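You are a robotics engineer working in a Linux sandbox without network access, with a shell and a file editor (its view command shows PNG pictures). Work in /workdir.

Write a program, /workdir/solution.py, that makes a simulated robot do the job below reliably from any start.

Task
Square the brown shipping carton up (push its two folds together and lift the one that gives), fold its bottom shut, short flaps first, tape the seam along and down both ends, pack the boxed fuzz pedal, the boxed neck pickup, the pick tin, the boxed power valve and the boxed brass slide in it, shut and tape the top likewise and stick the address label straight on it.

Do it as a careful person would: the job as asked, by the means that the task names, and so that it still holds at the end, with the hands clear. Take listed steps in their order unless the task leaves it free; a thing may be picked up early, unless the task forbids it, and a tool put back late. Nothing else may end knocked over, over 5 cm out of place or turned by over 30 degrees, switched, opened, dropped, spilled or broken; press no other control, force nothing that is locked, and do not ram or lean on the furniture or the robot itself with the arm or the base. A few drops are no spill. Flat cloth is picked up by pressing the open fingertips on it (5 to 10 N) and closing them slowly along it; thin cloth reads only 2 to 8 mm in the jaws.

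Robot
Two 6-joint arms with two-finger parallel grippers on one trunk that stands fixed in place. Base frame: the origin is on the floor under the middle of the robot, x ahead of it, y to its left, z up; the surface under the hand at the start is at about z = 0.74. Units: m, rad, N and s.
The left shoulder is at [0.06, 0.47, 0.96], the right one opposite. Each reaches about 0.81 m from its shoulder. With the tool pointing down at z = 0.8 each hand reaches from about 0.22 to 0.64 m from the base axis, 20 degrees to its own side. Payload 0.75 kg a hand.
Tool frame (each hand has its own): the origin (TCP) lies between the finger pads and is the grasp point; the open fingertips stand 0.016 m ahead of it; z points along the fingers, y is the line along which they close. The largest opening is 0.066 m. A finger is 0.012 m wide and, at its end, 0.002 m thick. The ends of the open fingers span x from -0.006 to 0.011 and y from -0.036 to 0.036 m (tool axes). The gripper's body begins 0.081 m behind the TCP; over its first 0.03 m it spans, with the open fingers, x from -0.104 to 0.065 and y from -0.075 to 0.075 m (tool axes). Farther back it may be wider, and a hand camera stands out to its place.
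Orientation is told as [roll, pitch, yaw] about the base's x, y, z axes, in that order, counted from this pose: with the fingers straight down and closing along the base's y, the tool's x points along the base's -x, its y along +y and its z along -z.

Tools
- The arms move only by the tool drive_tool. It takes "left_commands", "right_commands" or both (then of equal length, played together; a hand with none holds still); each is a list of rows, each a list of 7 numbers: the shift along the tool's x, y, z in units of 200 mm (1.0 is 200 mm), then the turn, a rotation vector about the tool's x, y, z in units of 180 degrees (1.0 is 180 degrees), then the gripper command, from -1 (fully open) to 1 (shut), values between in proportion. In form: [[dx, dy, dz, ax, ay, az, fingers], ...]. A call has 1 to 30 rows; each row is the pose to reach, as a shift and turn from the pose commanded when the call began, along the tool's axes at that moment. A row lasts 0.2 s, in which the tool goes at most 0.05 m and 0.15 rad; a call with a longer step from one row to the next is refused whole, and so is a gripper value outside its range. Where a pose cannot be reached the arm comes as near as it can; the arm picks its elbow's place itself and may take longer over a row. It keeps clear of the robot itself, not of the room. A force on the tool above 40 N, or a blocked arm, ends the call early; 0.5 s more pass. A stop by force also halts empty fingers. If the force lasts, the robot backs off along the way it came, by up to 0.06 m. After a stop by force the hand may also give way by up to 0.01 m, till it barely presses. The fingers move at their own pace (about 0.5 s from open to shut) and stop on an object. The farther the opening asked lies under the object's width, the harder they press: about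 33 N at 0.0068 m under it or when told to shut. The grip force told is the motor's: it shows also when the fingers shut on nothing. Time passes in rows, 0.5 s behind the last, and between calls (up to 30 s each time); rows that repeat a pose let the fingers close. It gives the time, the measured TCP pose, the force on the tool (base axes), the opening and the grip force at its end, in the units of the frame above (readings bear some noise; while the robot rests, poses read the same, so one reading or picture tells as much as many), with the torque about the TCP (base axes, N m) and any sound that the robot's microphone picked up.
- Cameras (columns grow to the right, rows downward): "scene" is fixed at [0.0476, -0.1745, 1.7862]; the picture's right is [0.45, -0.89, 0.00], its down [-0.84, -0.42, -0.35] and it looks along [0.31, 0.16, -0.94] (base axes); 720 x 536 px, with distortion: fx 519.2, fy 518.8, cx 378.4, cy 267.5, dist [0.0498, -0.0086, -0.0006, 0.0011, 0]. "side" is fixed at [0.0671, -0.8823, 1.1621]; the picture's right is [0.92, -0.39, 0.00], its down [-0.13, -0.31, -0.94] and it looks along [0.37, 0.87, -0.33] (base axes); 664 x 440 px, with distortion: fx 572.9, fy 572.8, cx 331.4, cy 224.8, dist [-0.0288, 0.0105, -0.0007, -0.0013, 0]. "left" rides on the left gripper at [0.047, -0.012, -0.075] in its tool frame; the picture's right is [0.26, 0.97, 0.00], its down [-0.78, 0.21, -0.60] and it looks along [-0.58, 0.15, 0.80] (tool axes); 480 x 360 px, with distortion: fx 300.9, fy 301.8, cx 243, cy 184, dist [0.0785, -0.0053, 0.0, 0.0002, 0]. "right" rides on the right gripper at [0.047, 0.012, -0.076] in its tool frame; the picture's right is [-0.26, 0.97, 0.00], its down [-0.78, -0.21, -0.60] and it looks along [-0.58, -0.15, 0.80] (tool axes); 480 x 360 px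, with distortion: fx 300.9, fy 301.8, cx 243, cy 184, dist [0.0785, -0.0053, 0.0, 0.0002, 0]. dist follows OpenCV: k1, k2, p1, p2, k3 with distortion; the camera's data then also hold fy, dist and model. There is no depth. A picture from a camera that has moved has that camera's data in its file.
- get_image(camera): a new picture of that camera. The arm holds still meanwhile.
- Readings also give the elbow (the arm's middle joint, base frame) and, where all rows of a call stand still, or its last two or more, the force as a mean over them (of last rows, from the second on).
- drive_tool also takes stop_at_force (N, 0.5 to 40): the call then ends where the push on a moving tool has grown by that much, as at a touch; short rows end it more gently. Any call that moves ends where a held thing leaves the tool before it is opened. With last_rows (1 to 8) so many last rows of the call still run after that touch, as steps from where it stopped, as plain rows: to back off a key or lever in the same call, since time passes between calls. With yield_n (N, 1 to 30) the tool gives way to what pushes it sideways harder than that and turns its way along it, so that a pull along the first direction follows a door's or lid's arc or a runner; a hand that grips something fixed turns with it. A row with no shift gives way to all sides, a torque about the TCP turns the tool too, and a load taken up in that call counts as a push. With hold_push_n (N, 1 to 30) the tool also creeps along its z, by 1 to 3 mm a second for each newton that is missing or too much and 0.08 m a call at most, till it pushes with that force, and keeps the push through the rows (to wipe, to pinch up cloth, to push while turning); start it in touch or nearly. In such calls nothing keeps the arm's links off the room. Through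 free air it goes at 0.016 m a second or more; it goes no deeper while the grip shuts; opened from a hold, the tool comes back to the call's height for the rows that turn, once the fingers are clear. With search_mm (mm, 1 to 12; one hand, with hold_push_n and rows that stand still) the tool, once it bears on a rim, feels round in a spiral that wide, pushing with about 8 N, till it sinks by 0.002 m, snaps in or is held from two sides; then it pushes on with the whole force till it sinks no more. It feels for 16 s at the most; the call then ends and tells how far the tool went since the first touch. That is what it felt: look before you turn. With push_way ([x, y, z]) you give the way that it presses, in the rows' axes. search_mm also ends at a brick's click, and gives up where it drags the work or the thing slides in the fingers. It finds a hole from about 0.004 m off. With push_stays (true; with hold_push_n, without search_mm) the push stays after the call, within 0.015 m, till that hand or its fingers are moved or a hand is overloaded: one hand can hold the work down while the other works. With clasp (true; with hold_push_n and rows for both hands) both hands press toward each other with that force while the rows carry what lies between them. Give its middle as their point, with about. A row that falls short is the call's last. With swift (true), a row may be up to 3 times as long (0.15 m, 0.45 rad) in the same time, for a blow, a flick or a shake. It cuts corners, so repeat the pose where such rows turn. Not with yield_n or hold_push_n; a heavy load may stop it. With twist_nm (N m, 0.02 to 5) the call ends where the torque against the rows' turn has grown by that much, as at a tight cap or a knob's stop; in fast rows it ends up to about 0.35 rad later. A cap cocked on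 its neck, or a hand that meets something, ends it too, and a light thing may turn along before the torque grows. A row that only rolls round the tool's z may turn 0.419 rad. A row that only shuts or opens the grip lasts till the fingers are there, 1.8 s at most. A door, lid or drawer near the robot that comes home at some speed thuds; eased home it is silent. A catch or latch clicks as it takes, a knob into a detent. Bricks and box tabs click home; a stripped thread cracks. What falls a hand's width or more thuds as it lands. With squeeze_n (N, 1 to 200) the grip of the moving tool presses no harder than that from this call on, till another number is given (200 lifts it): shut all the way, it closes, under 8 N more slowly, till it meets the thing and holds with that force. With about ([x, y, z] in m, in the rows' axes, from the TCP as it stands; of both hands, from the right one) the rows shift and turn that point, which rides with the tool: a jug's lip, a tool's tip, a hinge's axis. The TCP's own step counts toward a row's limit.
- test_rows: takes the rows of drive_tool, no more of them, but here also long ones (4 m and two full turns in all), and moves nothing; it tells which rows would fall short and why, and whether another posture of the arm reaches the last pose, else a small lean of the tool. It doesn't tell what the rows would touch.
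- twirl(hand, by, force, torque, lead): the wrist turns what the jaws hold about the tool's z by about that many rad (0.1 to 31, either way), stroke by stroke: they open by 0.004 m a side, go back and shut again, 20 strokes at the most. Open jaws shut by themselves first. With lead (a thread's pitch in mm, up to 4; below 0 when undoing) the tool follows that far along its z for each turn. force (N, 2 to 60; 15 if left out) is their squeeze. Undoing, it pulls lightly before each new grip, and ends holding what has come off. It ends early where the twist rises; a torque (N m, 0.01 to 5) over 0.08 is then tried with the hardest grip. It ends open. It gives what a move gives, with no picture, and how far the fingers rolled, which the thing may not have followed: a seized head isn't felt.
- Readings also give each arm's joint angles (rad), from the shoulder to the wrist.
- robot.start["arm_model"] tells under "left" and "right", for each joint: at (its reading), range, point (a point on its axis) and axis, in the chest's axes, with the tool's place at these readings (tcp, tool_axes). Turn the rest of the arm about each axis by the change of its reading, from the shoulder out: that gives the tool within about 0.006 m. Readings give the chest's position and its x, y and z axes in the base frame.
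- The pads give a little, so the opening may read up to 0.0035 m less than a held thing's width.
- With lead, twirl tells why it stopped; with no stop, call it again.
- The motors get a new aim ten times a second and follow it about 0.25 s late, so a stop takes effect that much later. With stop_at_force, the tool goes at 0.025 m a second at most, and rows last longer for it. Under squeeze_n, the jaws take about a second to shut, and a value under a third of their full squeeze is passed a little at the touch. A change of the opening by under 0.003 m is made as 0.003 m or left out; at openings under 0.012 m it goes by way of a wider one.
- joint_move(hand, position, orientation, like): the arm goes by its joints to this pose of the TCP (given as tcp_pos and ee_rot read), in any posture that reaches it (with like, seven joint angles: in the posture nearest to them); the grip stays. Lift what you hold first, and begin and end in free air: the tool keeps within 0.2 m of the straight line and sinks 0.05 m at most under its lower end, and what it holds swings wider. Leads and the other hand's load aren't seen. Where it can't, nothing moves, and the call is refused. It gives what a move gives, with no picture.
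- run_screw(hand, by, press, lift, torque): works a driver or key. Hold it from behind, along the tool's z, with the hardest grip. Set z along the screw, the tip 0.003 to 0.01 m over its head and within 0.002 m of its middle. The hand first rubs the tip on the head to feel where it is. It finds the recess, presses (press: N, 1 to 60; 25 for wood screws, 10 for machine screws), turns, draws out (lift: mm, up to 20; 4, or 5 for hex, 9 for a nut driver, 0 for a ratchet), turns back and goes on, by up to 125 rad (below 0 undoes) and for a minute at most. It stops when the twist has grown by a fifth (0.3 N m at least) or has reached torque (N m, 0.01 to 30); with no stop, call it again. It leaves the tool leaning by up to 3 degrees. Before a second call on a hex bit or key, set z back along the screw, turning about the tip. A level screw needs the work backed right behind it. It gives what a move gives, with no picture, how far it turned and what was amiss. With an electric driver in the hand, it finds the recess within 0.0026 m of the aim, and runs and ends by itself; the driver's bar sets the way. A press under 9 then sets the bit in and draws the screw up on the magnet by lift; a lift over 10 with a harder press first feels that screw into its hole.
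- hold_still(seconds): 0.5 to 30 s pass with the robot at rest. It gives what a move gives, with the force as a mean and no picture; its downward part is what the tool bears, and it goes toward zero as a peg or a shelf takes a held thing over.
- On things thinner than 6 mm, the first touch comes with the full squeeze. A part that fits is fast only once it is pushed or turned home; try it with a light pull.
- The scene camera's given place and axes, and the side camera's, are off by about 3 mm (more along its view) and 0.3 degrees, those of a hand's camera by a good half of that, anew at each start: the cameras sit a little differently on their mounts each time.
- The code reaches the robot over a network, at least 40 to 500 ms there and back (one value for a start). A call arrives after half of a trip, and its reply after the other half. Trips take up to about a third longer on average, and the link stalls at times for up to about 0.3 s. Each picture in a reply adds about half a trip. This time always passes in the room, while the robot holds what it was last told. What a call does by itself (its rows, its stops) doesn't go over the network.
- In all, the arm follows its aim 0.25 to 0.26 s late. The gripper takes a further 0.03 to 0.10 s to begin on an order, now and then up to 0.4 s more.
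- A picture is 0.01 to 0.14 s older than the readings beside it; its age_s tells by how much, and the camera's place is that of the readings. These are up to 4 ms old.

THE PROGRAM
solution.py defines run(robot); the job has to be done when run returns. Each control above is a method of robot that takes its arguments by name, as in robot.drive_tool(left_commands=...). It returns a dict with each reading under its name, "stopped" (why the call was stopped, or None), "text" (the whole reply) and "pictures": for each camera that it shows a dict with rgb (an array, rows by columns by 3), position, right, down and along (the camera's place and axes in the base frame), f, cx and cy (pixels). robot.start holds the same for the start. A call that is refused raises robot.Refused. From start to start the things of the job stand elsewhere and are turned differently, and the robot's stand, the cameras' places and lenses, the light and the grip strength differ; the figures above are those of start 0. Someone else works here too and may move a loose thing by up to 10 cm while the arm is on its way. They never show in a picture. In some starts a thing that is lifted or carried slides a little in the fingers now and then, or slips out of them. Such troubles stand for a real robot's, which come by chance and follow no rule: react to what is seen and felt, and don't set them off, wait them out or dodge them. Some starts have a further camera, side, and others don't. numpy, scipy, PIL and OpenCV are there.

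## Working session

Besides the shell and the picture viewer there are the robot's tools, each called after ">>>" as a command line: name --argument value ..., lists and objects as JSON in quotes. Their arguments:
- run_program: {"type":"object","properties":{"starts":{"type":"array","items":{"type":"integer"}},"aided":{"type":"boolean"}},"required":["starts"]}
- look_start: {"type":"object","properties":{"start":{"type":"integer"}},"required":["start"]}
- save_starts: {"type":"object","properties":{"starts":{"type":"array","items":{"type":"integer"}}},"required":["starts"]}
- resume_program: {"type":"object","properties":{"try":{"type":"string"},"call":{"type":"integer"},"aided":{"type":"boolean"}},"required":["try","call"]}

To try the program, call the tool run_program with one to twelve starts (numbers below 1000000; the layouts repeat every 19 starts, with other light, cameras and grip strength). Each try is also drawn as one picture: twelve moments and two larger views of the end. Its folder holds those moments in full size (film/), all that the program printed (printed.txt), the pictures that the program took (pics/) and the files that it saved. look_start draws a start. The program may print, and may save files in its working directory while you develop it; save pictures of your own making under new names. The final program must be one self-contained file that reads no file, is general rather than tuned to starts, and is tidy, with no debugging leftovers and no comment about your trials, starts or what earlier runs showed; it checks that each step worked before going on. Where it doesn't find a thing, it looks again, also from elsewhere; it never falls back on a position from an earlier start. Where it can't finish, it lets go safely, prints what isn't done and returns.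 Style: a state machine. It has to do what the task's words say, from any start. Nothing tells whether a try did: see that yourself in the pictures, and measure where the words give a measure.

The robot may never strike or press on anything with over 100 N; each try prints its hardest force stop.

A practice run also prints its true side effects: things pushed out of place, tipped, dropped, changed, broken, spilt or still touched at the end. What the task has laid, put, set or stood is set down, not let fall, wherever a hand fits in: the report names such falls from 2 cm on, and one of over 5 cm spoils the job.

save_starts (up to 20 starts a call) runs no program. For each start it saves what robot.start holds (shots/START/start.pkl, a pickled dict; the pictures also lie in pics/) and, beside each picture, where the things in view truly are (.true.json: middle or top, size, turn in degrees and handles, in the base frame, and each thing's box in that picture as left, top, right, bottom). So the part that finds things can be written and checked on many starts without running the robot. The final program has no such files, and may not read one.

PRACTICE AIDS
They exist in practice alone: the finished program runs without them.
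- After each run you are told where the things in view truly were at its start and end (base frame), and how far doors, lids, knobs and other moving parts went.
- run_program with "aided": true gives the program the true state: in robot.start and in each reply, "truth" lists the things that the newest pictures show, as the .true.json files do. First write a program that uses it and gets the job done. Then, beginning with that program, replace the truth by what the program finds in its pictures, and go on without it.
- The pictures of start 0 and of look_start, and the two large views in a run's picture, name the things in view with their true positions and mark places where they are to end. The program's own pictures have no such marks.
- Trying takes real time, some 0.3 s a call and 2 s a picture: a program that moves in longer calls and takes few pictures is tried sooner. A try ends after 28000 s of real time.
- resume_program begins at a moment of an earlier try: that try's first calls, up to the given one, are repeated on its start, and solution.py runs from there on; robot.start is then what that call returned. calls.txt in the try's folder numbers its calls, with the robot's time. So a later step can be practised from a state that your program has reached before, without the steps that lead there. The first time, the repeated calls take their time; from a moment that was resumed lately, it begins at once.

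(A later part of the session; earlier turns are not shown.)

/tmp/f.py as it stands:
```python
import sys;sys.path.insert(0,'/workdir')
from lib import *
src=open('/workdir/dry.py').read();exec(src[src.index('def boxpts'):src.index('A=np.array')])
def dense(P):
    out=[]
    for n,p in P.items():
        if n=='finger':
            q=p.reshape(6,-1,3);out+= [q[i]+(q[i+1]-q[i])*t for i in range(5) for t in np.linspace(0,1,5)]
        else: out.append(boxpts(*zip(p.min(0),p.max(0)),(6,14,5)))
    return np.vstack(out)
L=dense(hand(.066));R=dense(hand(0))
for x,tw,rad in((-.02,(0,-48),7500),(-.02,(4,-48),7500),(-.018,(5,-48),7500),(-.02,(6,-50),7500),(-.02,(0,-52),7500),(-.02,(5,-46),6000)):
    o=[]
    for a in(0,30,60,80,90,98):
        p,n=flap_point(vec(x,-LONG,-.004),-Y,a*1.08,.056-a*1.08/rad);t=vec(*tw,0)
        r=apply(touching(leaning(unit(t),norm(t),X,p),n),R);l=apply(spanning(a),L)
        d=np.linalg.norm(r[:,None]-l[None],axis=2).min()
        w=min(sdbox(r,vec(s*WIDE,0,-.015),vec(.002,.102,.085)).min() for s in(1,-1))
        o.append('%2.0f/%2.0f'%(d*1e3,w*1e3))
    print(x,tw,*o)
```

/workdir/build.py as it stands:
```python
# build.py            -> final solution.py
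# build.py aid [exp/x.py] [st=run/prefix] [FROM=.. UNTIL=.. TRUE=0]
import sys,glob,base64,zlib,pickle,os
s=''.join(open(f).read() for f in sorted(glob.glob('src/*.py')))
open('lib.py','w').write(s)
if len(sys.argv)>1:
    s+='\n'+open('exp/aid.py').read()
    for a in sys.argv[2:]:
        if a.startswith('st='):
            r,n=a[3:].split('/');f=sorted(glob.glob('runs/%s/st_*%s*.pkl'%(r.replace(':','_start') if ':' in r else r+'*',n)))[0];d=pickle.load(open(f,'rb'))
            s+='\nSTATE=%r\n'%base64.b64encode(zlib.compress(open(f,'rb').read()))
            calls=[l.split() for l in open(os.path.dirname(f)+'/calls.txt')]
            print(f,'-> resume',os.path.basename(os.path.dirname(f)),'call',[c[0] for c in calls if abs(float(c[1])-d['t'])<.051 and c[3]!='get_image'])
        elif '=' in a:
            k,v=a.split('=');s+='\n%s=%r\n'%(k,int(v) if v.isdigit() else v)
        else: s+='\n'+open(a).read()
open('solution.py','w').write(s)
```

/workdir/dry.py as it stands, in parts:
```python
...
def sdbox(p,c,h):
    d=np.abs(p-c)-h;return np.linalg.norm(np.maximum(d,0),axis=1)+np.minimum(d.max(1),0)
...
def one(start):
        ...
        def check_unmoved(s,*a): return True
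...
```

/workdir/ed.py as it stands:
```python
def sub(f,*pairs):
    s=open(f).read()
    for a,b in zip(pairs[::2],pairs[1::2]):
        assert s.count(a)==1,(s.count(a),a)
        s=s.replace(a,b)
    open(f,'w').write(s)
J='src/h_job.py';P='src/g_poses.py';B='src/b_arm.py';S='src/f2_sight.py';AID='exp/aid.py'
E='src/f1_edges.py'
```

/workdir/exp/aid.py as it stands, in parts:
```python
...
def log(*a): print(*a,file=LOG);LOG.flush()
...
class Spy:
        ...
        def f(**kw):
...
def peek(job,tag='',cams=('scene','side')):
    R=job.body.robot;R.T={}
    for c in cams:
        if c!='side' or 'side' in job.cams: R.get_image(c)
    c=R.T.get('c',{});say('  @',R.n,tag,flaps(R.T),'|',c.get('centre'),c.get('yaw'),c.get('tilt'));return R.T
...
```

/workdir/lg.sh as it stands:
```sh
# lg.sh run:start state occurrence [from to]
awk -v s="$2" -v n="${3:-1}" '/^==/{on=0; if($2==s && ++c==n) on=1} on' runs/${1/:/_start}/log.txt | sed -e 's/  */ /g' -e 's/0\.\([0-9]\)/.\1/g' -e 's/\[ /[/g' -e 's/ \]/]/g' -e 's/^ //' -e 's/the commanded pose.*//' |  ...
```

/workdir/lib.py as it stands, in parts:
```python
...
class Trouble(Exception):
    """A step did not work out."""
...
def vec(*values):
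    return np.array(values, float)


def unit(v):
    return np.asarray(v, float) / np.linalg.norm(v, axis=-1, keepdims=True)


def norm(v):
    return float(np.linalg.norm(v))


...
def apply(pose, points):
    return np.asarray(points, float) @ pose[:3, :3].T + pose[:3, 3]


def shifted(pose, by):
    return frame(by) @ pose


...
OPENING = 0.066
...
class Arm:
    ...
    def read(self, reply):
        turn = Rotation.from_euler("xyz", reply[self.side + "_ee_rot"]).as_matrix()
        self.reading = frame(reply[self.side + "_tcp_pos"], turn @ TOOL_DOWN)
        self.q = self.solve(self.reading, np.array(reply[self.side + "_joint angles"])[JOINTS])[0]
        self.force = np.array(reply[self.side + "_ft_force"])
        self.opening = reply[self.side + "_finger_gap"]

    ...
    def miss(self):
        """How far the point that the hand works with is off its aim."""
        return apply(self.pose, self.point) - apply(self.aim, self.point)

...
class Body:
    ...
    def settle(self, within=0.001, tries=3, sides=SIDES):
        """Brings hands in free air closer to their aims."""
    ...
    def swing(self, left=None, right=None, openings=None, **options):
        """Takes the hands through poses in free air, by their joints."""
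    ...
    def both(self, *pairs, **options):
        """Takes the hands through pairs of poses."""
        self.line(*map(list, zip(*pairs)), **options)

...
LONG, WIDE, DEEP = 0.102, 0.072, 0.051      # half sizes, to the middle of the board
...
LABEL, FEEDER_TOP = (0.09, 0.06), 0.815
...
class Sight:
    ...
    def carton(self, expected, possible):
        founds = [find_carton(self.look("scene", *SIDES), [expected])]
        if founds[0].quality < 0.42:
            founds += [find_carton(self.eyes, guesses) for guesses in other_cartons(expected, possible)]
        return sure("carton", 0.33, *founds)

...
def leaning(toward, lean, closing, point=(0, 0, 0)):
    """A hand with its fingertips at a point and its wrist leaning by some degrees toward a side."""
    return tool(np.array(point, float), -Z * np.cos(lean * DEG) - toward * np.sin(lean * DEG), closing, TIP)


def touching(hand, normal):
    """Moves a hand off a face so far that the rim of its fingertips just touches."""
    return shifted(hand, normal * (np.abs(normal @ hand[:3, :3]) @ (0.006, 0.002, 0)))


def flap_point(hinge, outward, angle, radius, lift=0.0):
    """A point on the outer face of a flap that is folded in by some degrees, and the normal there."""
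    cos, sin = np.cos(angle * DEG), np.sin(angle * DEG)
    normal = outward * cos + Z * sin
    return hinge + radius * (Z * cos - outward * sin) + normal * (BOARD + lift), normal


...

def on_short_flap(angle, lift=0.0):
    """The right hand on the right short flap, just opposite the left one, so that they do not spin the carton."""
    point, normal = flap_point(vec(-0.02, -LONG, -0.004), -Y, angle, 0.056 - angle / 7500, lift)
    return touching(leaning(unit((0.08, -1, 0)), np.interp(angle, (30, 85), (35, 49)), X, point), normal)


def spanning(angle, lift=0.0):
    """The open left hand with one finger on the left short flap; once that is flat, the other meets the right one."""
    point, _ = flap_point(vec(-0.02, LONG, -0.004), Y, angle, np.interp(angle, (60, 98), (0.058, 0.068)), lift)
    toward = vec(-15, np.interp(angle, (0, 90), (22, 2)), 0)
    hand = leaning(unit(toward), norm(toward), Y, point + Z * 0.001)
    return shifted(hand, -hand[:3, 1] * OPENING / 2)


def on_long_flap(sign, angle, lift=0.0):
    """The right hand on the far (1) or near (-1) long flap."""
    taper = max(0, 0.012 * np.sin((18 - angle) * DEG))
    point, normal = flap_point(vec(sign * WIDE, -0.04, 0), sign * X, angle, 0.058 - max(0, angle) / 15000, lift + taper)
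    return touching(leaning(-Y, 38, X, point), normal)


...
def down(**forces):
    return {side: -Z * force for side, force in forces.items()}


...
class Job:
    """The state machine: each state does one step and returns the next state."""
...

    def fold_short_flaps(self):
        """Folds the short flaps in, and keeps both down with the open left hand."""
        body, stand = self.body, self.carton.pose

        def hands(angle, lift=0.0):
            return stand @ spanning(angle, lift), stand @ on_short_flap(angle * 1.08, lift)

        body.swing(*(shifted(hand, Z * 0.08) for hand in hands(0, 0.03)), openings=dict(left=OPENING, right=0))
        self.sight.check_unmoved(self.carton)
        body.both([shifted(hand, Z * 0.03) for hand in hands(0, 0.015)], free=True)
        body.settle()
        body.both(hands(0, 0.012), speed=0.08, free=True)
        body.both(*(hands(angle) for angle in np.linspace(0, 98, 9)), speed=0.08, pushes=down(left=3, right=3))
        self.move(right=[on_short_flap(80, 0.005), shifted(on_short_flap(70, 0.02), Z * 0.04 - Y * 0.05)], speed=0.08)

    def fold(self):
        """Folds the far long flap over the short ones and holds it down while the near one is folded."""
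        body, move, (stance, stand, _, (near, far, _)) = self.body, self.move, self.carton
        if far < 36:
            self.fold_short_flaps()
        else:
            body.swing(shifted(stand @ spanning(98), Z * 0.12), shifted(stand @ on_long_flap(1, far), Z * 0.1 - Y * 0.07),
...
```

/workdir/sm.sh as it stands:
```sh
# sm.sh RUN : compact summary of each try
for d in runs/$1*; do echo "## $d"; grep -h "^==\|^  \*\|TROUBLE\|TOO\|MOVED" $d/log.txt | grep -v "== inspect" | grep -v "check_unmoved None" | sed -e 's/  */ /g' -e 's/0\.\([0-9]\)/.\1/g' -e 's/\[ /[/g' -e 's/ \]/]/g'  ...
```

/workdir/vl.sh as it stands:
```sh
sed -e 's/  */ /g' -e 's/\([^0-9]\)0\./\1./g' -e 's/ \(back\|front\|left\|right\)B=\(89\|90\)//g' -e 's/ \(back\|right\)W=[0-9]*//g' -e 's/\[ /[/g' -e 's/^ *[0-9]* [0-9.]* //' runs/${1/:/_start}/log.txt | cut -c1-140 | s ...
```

```bash
cd /workdir && sed -n '/def fold_short/,/def fold_near/p' old/src_090/h_job.py | head -50
```

```text
    def fold_short(self):
        """Folds the short flaps in, and the near long flap over them to keep them down."""
        body, move, (stance, stand, _, (near, far, *shorts)) = self.body, self.move, self.carton
        most, start = 120 if stance == "bottom" else 105, max(0, min(shorts) - 5)

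        def short_flaps(angle, radius, lift=0.0):
            return [stand @ on_short_flap(sign, angle, radius, lift) for sign in (1, -1)]

        body.swing(*(shifted(hand, Z * 0.05) for hand in short_flaps(start, 0.055, 0.08)), openings=dict(left=0, right=0))
        body.both(short_flaps(start, 0.055, 0.03), free=True)
        body.settle()
        body.both(*(short_flaps(angle, 0.055 - angle / 8000) for angle in np.linspace(start, most, 9)), speed=0.08,
                  pushes=down(left=3, right=3))
        move([on_short_flap(1, 90, 0.045, 0.002), on_short_flap(1, 55, 0.05, 0.02)],
             [on_short_flap(-1, most - 12, 0.042)], speed=0.12, pushes=down(right=3))

        aside, roll = max(0, FLAP * np.sin(-near * DEG) - 0.007), np.clip(near, 0, 30)
        move([shifted(on_short_flap(1, 55, 0.05, 0.02), Y * 0.06), shifted(straddling(roll, 0.05, 0, aside), Y * 0.07),
              straddling(roll, 0.045 - aside / 6, 0, aside)], openings=dict(left=0.03), free=True)
        body.settle(sides=["left"])
        if aside:
            move([straddling(0, 0.048)], speed=0.06)
        move([straddling(roll, -0.007)], speed=0.06, pushes=down(left=4))
        move([straddling(max(roll, 12), -0.007), straddling(max(roll, 25), -0.002)], speed=0.08, rows=3,
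             openings=dict(left=[0.02, 0.014]), pushes=down(left=3))
        move([straddling(30, -0.001)], rows=5, openings=dict(left=0), pushes=down(left=3), squeeze_n=20)
        move([straddling(40, -0.001), straddling(51, -0.001, 0.003)], speed=0.08, pushes=down(left=2))

        move(right=[on_short_flap(-1, 90, 0.042, 0.01), shifted(on_short_flap(-1, 90, 0.042, 0.07), -Y * 0.03),
                    on_near_flap(46, 0.05, -0.1), on_near_flap(46, 0.035)], openings=dict(right=0.032), free=True)
        self.fork_near_flap(45)
        move([straddling(47, -0.001, 0, 0.004)], rows=4, openings=dict(left=0.016))
        move([straddling(45, -0.001, 0.015, 0.003), straddling(45, -0.001, 0.045)], speed=0.03,
             openings=dict(left=[0.022, 0.032]))
        move([straddling(45, -0.001, 0.09)], speed=0.08)
        move(right=[on_near_flap(angle, -0.003) for angle in (60, 70, 80, 92)], speed=0.06, pushes=down(right=8))
        body.line(shifted(self.left.aim, Z * 0.04 + Y * 0.04),
                  [stand @ on_near_flap(70), stand @ on_near_flap(50, 0.005), stand @ on_near_flap(50, 0.06, -0.12)],
                  speed=0.08, openings=dict(right=0.02), free=True)
        return self.expect(stance, stand, flaps=(50, far, 88, 88))

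    def fork_near_flap(self, angle):
        """Sets the right hand's fingers down on both sides of the near flap's edge, firmly enough to hold it."""
        self.body.settle(sides=["right"])
        self.move(right=[on_near_flap(angle, 0.003)], speed=0.05)
        self.move(right=[on_near_flap(angle + 3, -0.002)], rows=4, openings=dict(right=0.014), pushes=down(right=7))
        self.body.bear(self.right, -Z * 8)

    def fold_long(self):
        """Holds the near long flap down and folds the far one in."""
```

```bash
cd /workdir && export OMP_NUM_THREADS=1 && cat > exp/y1.py <<'E'
def fold(self):
    body, stand = self.body, self.carton.pose
    def hands(angle, lift=0.0):
        return stand @ spanning(angle, lift), stand @ on_short_flap(angle * 1.08, lift)
    body.swing(*(shifted(hand, Z * 0.08) for hand in hands(0, 0.03)), openings=dict(left=OPENING, right=0))
    body.both([shifted(hand, Z * 0.03) for hand in hands(0, 0.015)], free=True)
    body.settle()
    body.both(hands(0, 0.012), speed=0.08, free=True)
    for a in (0,8,16,24,32,45,60):
        body.both(hands(a), speed=0.08, pushes=down(left=3, right=3));peek(self,str(a),('scene','side','left'))
Job.fold=fold
E
python3 build.py aid exp/y1.py st=093:38/01418_fold
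```

```text
runs/093_start38/st_01418_fold.pkl -> resume 093_start38 call ['91']
```

>>> resume_program --try "093_start38" --call 91 --aided true

```text
start 38: the program ran to its end; ended at 163 s after 34 calls; force stops 0; side effects: mo carton left bottom is still touched; mo carton front bottom is still touched; mo carton right bottom is still touched; picture: runs/096_start38/film.png
truly, at the start (base frame, m): brown shipping carton middle [0.329, 0.079, 0.742], turned -97.0 degrees; boxed fuzz pedal middle [0.415, 0.357, 0.768], turned -88.0 degrees; brown shipping carton inside top [0.285, 0.085, 0.813], turned -97.0 degrees; boxed neck pickup middle [0.332, 0.362, 0.759], turned -93.0 degrees; pick tin middle [0.25, 0.372, 0.754], turned -85.0 degrees; boxed power valve middle [0.395, 0.259, 0.762], turned 1.0 degrees; boxed brass slide middle [0.265, 0.27, 0.759], turned -4.0 degrees; address label middle [0.262, -0.4, 0.815], turned -90.0 degrees; blue tour t-shirt middle [0.541, -0.537, 0.786], its own corners (two of the hem, then the upper outer ends) [[0.584, -0.438, 0.742], [0.565, -0.47, 0.741], [0.502, -0.44, 0.771], [0.515, -0.441, 0.744]], the middle of its top edge [0.52, -0.595, 0.819], 12% lying open; order tray middle [0.33, 0.322, 0.746], turned -90.0 degrees; patch plug middle [0.448, 0.466, 0.75], turned -90.0 degrees; patch plug middle [0.448, 0.506, 0.75], turned -90.0 degrees; label feeder middle [0.3, -0.4, 0.777], turned -90.0 degrees; patch plug middle [0.448, 0.538, 0.75], turned -90.0 degrees; patch lead middle [0.547, 0.487, 0.747]; patch plug middle [0.448, 0.578, 0.75], turned -90.0 degrees
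truly, at the end (base frame, m): brown shipping carton middle [0.301, 0.027, 0.861], turned -56.0 degrees; boxed fuzz pedal middle [0.415, 0.357, 0.768], turned -88.0 degrees; brown shipping carton inside top [0.361, 0.067, 0.906], turned -56.0 degrees; boxed neck pickup middle [0.332, 0.362, 0.759], turned -93.0 degrees; pick tin middle [0.25, 0.372, 0.754], turned -85.0 degrees; boxed power valve middle [0.395, 0.259, 0.762], turned 1.0 degrees; boxed brass slide middle [0.265, 0.27, 0.759], turned -4.0 degrees; address label middle [0.262, -0.4, 0.815], turned -90.0 degrees; brown shipping carton front bottom flap middle [0.299, 0.026, 0.948], turned to -3.2 degrees (shut 90.0, open 0.0); brown shipping carton left bottom flap middle [0.31, 0.081, 0.944], turned to 2.9 degrees (shut 90.0, open 0.0); brown shipping carton right bottom flap middle [0.422, -0.084, 0.944], turned to 3.2 degrees (shut 90.0, open 0.0); brown shipping carton back bottom flap middle [0.431, -0.03, 0.948], turned to -1.3 degrees (shut 90.0, open 0.0); brown shipping carton right wall middle [0.421, -0.086, 0.862], turned to 30.5 degrees (shut 90.0, open 0.0); brown shipping carton back wall middle [0.431, -0.03, 0.862], turned to 149.5 degrees (shut 90.0, open 0.0); brown shipping carton left wall middle [0.311, 0.083, 0.862], turned to 30.5 degrees (shut 90.0, open 0.0); brown shipping carton right top flap middle [0.422, -0.086, 0.779], turned to -0.0 degrees (shut 90.0, open 0.0)
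truly, parts that move: brown shipping carton right bottom flap turns from 90 (shut) to 0 (open) degrees: 0.1 at the start, 0.1 to 5.1 on the way, 3.2 at the end; brown shipping carton left bottom flap turns from 90 (shut) to 0 (open) degrees: 0 at the start, 0 to 9.4 on the way, 2.9 at the end; brown shipping carton right wall turns from 90 (shut) to 0 (open) degrees: 89.4 at the start, 30.5 to 89.4 on the way, 30.5 at the end; brown shipping carton left wall turns from 90 (shut) to 0 (open) degrees: 89.4 at the start, 30.5 to 89.4 on the way, 30.5 at the end; brown shipping carton front bottom flap turns from 90 (shut) to 0 (open) degrees: -1.4 at the start, -4.2 to -1.4 on the way, -3.2 at the end; brown shipping carton back bottom flap turns from 90 (shut) to 0 (open) degrees: 0 at the start, -2.8 to 0 on the way, -1.3 at the end; brown shipping carton back wall turns from 90 (shut) to 0 (open) degrees: 90.6 at the start, 90.6 to 149.5 on the way, 149.5 at the end; brown shipping carton right top flap turns from 90 (shut) to 0 (open) degrees: -0 at the start, -0 to -0 on the way, -0 at the end
  @ 10 0 backW=94 frontB=-1 leftW=86 rightW=86 | [0.299, 0.01, 0.861] -90.0 90
  @ 14 8 backW=98 frontB=-1 leftB=3 leftW=82 rightB=4 rightW=82 | [0.309, 0.01, 0.861] -84.0 90
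  @ 18 16 backW=111 frontB=-2 leftB=6 leftW=69 rightB=4 rightW=69 | [0.327, 0.009, 0.861] -74.0 90
  @ 22 24 backW=120 frontB=-2 leftB=9 leftW=60 rightB=5 rightW=60 | [0.331, 0.013, 0.861] -73.0 90
  @ 26 32 backB=-1 backW=134 frontB=-4 leftB=9 leftW=46 rightB=5 rightW=46 | [0.332, 0.017, 0.861] -72.0 90
  @ 30 45 backB=-2 backW=146 frontB=-3 leftB=4 leftW=34 rightB=5 rightW=34 | [0.314, 0.025, 0.861] -62.0 90
  @ 34 60 backB=-1 backW=150 frontB=-3 leftB=3 leftW=30 rightB=3 rightW=30 | [0.301, 0.027, 0.861] -56.0 90
```

```bash
cd /workdir && bash vl.sh 096:38 | grep -v "@" | tail -8; ls runs/096_start38/pics/*png | xargs -n1 basename | tail -21 | tr '\n' ' '; python3 - <<'E'
import glob,cv2,numpy as np
d='runs/096_start38/pics/'
sc=sorted(glob.glob(d+'*scene.png'))[-7:-3];lf=sorted(glob.glob(d+'*left.png'))[-7:-3]
r1=np.hstack([cv2.resize(cv2.imread(f)[110:370,300:600],(400,347)) for f in sc]);r2=np.hstack([cv2.resize(cv2.imread(f),(400,300)) for f in lf])
cv2.imwrite('v/a.png',np.vstack([r1,r2]))
E
```

```text
fold:1945 | l[.351 .091 .979] e[0 0 1] F[1 0 1] g.0659 | r[.354 -.116 .966] e[1 -1 2] F[0 0 3] g.0000 
fold:1947 | l[.348 .082 .972] e[-2 3 -7] F[-3 5 -2] g.0659 | r[.351 -.105 .958] e[-2 -2 -6] F[-4 -4 0] g.0000 
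fold:1947 | l[.35 .076 .971] e[0 5 -7] F[-3 6 -2] g.0659 | r[.352 -.099 .957] e[-1 -5 -6] F[-3 -4 0] g.0000 
fold:1947 | l[.351 .068 .969] e[0 5 -6] F[-3 7 -1] g.0659 | r[.354 -.091 .955] e[1 -5 -5] F[-3 -6 0] g.0000 
fold:1947 | l[.354 .062 .965] e[3 7 -7] F[-4 10 0] g.0659 | r[.36 -.086 .955] e[7 -9 -3] F[-3 -9 4] g.0000 
fold:1947 | l[.356 .055 .96 ] e[5 9 -7] F[-3 9 0] g.0659 | r[.362 -.081 .951] e[9 -11 -1] F[-1 -8 8] g.0000 
fold:1947 | l[.354 .042 .952] e[2 7 -6] F[-3 7 0] g.0659 | r[.362 -.068 .941] e[9 -8 -2] F[0 -2 6] g.0000 
fold:1947 | l[.358 .032 .941] e[6 6 -4] F[-3 7 0] g.0659 | r[.356 -.062 .925] e[3 -7 -7] F[0 -2 2] g.0000 
122_scene.png 123_side.png 124_left.png 126_scene.png 127_side.png 128_left.png 130_scene.png 131_side.png 132_left.png 134_scene.png 135_side.png 136_left.png 138_scene.png 139_side.png 140_left.png 142_scene.png 143_side.png 144_left.png 146_scene.png 147_side.png 148_left.png 
```

View /workdir/v/a.png

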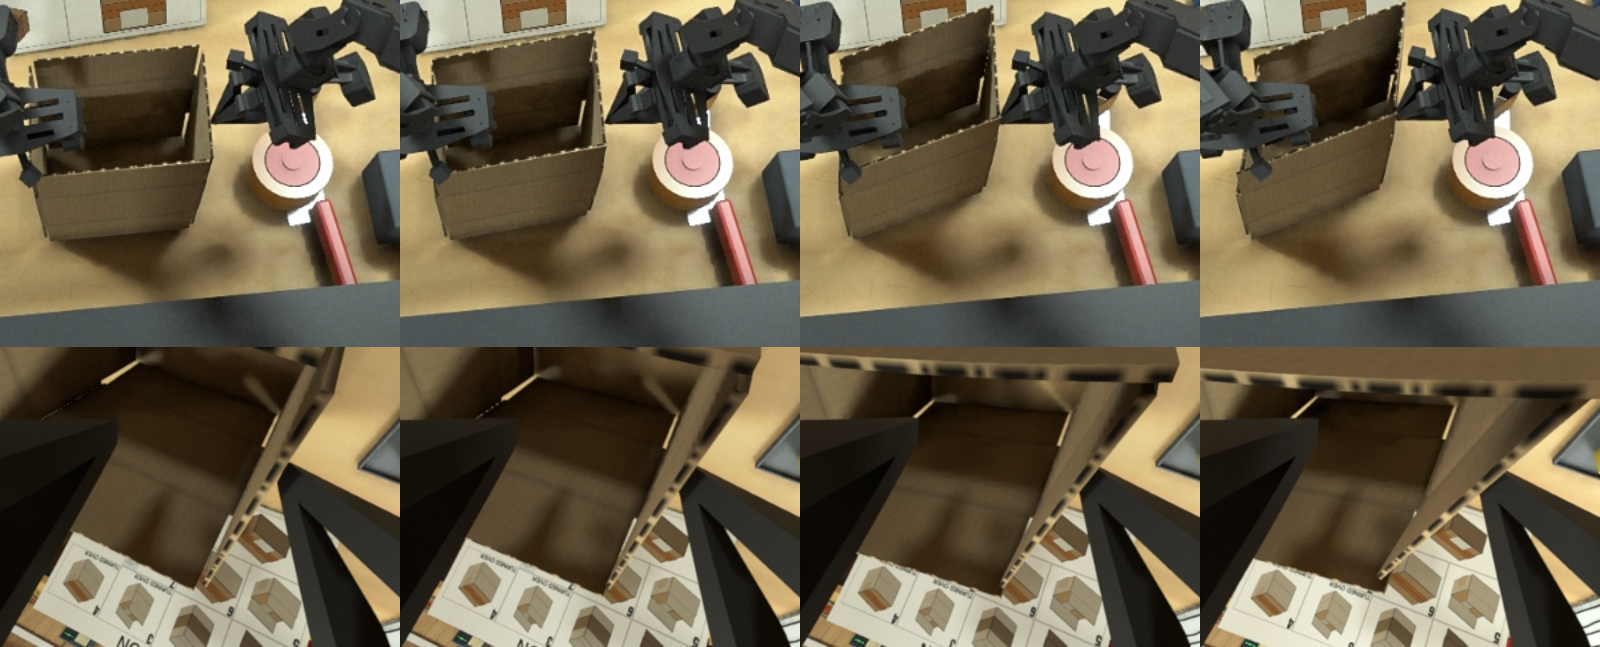

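```bash
cd /workdir && export OMP_NUM_THREADS=1 && for s in 19 22 26 29 31 33; do bash lg.sh 090:$s fold_short 1 | grep -A1 -m1 "l\[.*\.9[0-9]*\] e.*r\[.* \.8[0-9]*\]" | head -1; done; cat > exp/y1.py <<'E'
def old_flap(sign, angle, radius, lift=0.0):
    point, normal = flap_point(vec(0.008, sign * LONG, -0.004), sign * Y, angle, radius, lift)
    return touching(leaning(sign * Y, 30, Y, point), normal)
def fold(self):
    body, stand = self.body, self.carton.pose
    def hands(angle, radius,lift=0.0):
        return [stand @ old_flap(sign, angle, radius, lift) for sign in (1, -1)]
    body.swing(*(shifted(hand, Z * 0.05) for hand in hands(0, 0.055, 0.08)), openings=dict(left=0, right=0))
    body.both(hands(0, 0.055, 0.03), free=True)
    body.settle()
    for a in (0,8,16,24,32,45,60):
        body.both(hands(a,.055-a/8000), speed=0.08, pushes=down(left=3, right=3));peek(self,str(a),('scene','side'))
Job.fold=fold
E
python3 build.py aid exp/y1.py st=093:38/01418_fold
```

```text
135 fold_short:983 | l[.386 .079 .952] e[0 0 -3] F[-1 1 -3] g.0000 | r[.382 -.059 .895] e[1 -3 -4] F[-2 -2 2] g.0000 
97 fold_short:983 | l[.382 .078 .952] e[0 2 -3] F[1 0 -2] g.0000 | r[.384 -.058 .895] e[2 0 -3] F[0 0 2] g.0000 
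139 fold_short:983 | l[.371 .079 .953] e[-1 1 -2] F[0 0 -2] g.0000 | r[.375 -.057 .898] e[1 -1 0] F[-1 -3 0] g.0000 
98 fold_short:983 | l[.391 .077 .953] e[1 1 -2] F[0 0 -2] g.0000 | r[.385 -.06 .896] e[2 -1 -3] F[-1 -1 2] g.0000 
109 fold_short:983 | l[.387 .074 .952] e[1 0 -3] F[0 0 -2] g.0000 | r[.382 -.062 .896] e[0 -1 -2] F[-1 -3 1] g.0000 
108 fold_short:983 | l[.378 .077 .953] e[1 1 -2] F[1 0 -3] g.0000 | r[.373 -.059 .896] e[0 -1 -3] F[0 -2 1] g.0000 
runs/093_start38/st_01418_fold.pkl -> resume 093_start38 call ['91']
```

>>> resume_program --try "093_start38" --call 91 --aided true

```text
start 38: the program ran to its end; ended at 156 s after 23 calls; force stops 0; side effects: mo carton left bottom is still touched; mo carton right bottom is still touched; picture: runs/097_start38/film.png
truly, at the start (base frame, m): brown shipping carton middle [0.329, 0.079, 0.742], turned -97.0 degrees; boxed fuzz pedal middle [0.415, 0.357, 0.768], turned -88.0 degrees; brown shipping carton inside top [0.285, 0.085, 0.813], turned -97.0 degrees; boxed neck pickup middle [0.332, 0.362, 0.759], turned -93.0 degrees; pick tin middle [0.25, 0.372, 0.754], turned -85.0 degrees; boxed power valve middle [0.395, 0.259, 0.762], turned 1.0 degrees; boxed brass slide middle [0.265, 0.27, 0.759], turned -4.0 degrees; address label middle [0.262, -0.4, 0.815], turned -90.0 degrees; blue tour t-shirt middle [0.541, -0.537, 0.786], its own corners (two of the hem, then the upper outer ends) [[0.584, -0.438, 0.742], [0.565, -0.47, 0.741], [0.502, -0.44, 0.771], [0.515, -0.441, 0.744]], the middle of its top edge [0.52, -0.595, 0.819], 12% lying open; order tray middle [0.33, 0.322, 0.746], turned -90.0 degrees; patch plug middle [0.448, 0.466, 0.75], turned -90.0 degrees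; patch plug middle [0.448, 0.506, 0.75], turned -90.0 degrees; label feeder middle [0.3, -0.4, 0.777], turned -90.0 degrees; patch plug middle [0.448, 0.538, 0.75], turned -90.0 degrees; patch lead middle [0.547, 0.487, 0.747]; patch plug middle [0.448, 0.578, 0.75], turned -90.0 degrees
truly, at the end (base frame, m): brown shipping carton middle [0.302, 0.01, 0.861], turned -89.0 degrees; boxed fuzz pedal middle [0.415, 0.357, 0.768], turned -88.0 degrees; brown shipping carton inside top [0.374, 0.012, 0.906], turned -89.0 degrees; boxed neck pickup middle [0.332, 0.362, 0.759], turned -93.0 degrees; pick tin middle [0.25, 0.372, 0.754], turned -85.0 degrees; boxed power valve middle [0.395, 0.259, 0.762], turned 1.0 degrees; boxed brass slide middle [0.265, 0.27, 0.759], turned -4.0 degrees; address label middle [0.262, -0.4, 0.815], turned -90.0 degrees; brown shipping carton left bottom flap middle [0.37, 0.078, 0.928], turned to 57.1 degrees (shut 90.0, open 0.0); brown shipping carton right bottom flap middle [0.378, -0.066, 0.928], turned to 55.7 degrees (shut 90.0, open 0.0); brown shipping carton left wall middle [0.372, 0.108, 0.861], turned to 85.3 degrees (shut 90.0, open 0.0); brown shipping carton right wall middle [0.377, -0.096, 0.861], turned to 85.3 degrees (shut 90.0, open 0.0); brown shipping carton back bottom flap middle [0.447, 0.002, 0.948], turned to -2.3 degrees (shut 90.0, open 0.0); brown shipping carton front bottom flap middle [0.301, 0.01, 0.948], turned to -2.6 degrees (shut 90.0, open 0.0); brown shipping carton back wall middle [0.446, 0.002, 0.861], turned to 94.7 degrees (shut 90.0, open 0.0); brown shipping carton left top flap middle [0.372, 0.108, 0.779], turned to 0.0 degrees (shut 90.0, open 0.0)
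truly, parts that move: brown shipping carton right bottom flap turns from 90 (shut) to 0 (open) degrees: 0.1 at the start, 0.1 to 55.7 on the way, 55.7 at the end; brown shipping carton left bottom flap turns from 90 (shut) to 0 (open) degrees: 0 at the start, 0 to 57.1 on the way, 57.1 at the end; brown shipping carton right wall turns from 90 (shut) to 0 (open) degrees: 89.4 at the start, 84.5 to 89.4 on the way, 85.3 at the end; brown shipping carton left wall turns from 90 (shut) to 0 (open) degrees: 89.4 at the start, 84.5 to 89.4 on the way, 85.3 at the end; brown shipping carton front bottom flap turns from 90 (shut) to 0 (open) degrees: -1.4 at the start, -2.6 to -1.4 on the way, -2.6 at the end; brown shipping carton back bottom flap turns from 90 (shut) to 0 (open) degrees: 0 at the start, -2.3 to 0 on the way, -2.3 at the end; brown shipping carton back wall turns from 90 (shut) to 0 (open) degrees: 90.6 at the start, 90.6 to 95.5 on the way, 94.7 at the end; brown shipping carton right top flap turns from 90 (shut) to 0 (open) degrees: -0 at the start, -0 to -0 on the way, -0 at the end
  @ 5 0 backW=92 frontB=-1 leftW=88 rightW=88 | [0.299, 0.005, 0.861] -90.0 90
  @ 8 8 backW=95 frontB=-1 leftB=3 leftW=85 rightB=3 rightW=85 | [0.299, 0.013, 0.861] -89.0 90
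  @ 11 16 backW=95 frontB=-1 leftB=8 leftW=85 rightB=8 rightW=85 | [0.3, 0.012, 0.861] -89.0 90
  @ 14 24 backW=96 frontB=-1 leftB=12 leftW=84 rightB=14 rightW=84 | [0.301, 0.012, 0.861] -89.0 90
  @ 17 32 backW=95 frontB=-1 leftB=20 leftW=85 rightB=22 rightW=85 | [0.303, 0.011, 0.861] -89.0 90
  @ 20 45 backB=-1 backW=95 frontB=-1 leftB=37 leftW=85 rightB=38 rightW=85 | [0.302, 0.011, 0.861] -89.0 90
  @ 23 60 backB=-2 backW=95 frontB=-3 leftB=57 leftW=85 rightB=56 rightW=85 | [0.302, 0.01, 0.861] -89.0 90
```

```bash
cd /workdir && export OMP_NUM_THREADS=1 && python3 - <<'E'
s=open('/tmp/f.py').read();s=s[:s.index('for x,tw')]
exec(s)
for x,lean in((.008,30),(.008,36),(.008,42),(.008,48),(.014,36),(.014,42)):
    o=[]
    p,n=flap_point(vec(x,-LONG,-.004),-Y,102,.055-102/8000)
    r=apply(touching(leaning(-Y,lean,Y,p),n),R)
    for a,l in((45,.015),(60,0),(80,0),(90,0),(98,0)):
        l=apply(spanning(a,l),L);o.append('%2.0f'%(np.linalg.norm(r[:,None]-l[None],axis=2).min()*1e3))
    print(x,lean,*o,'walls %.0f'%(1e3*min(sdbox(r,vec(s*WIDE,0,-.015),vec(.002,.102,.085)).min() for s in(1,-1))),'rim %.0f'%(1e3*sdbox(r,vec(0,-LONG,-.05),vec(.07,.002,.048)).min()))
E
```

```text
0.008 30 44 18 11 13 12 walls 13 rim 19
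0.008 36 55 30 17 17 22 walls 13 rim 16
0.008 42 68 42 22 22 24 walls 13 rim 12
0.008 48 80 54 28 25 27 walls 15 rim 8
0.014 36 57 32 21 22 22 walls 19 rim 16
0.014 42 69 44 28 27 29 walls 19 rim 12
```

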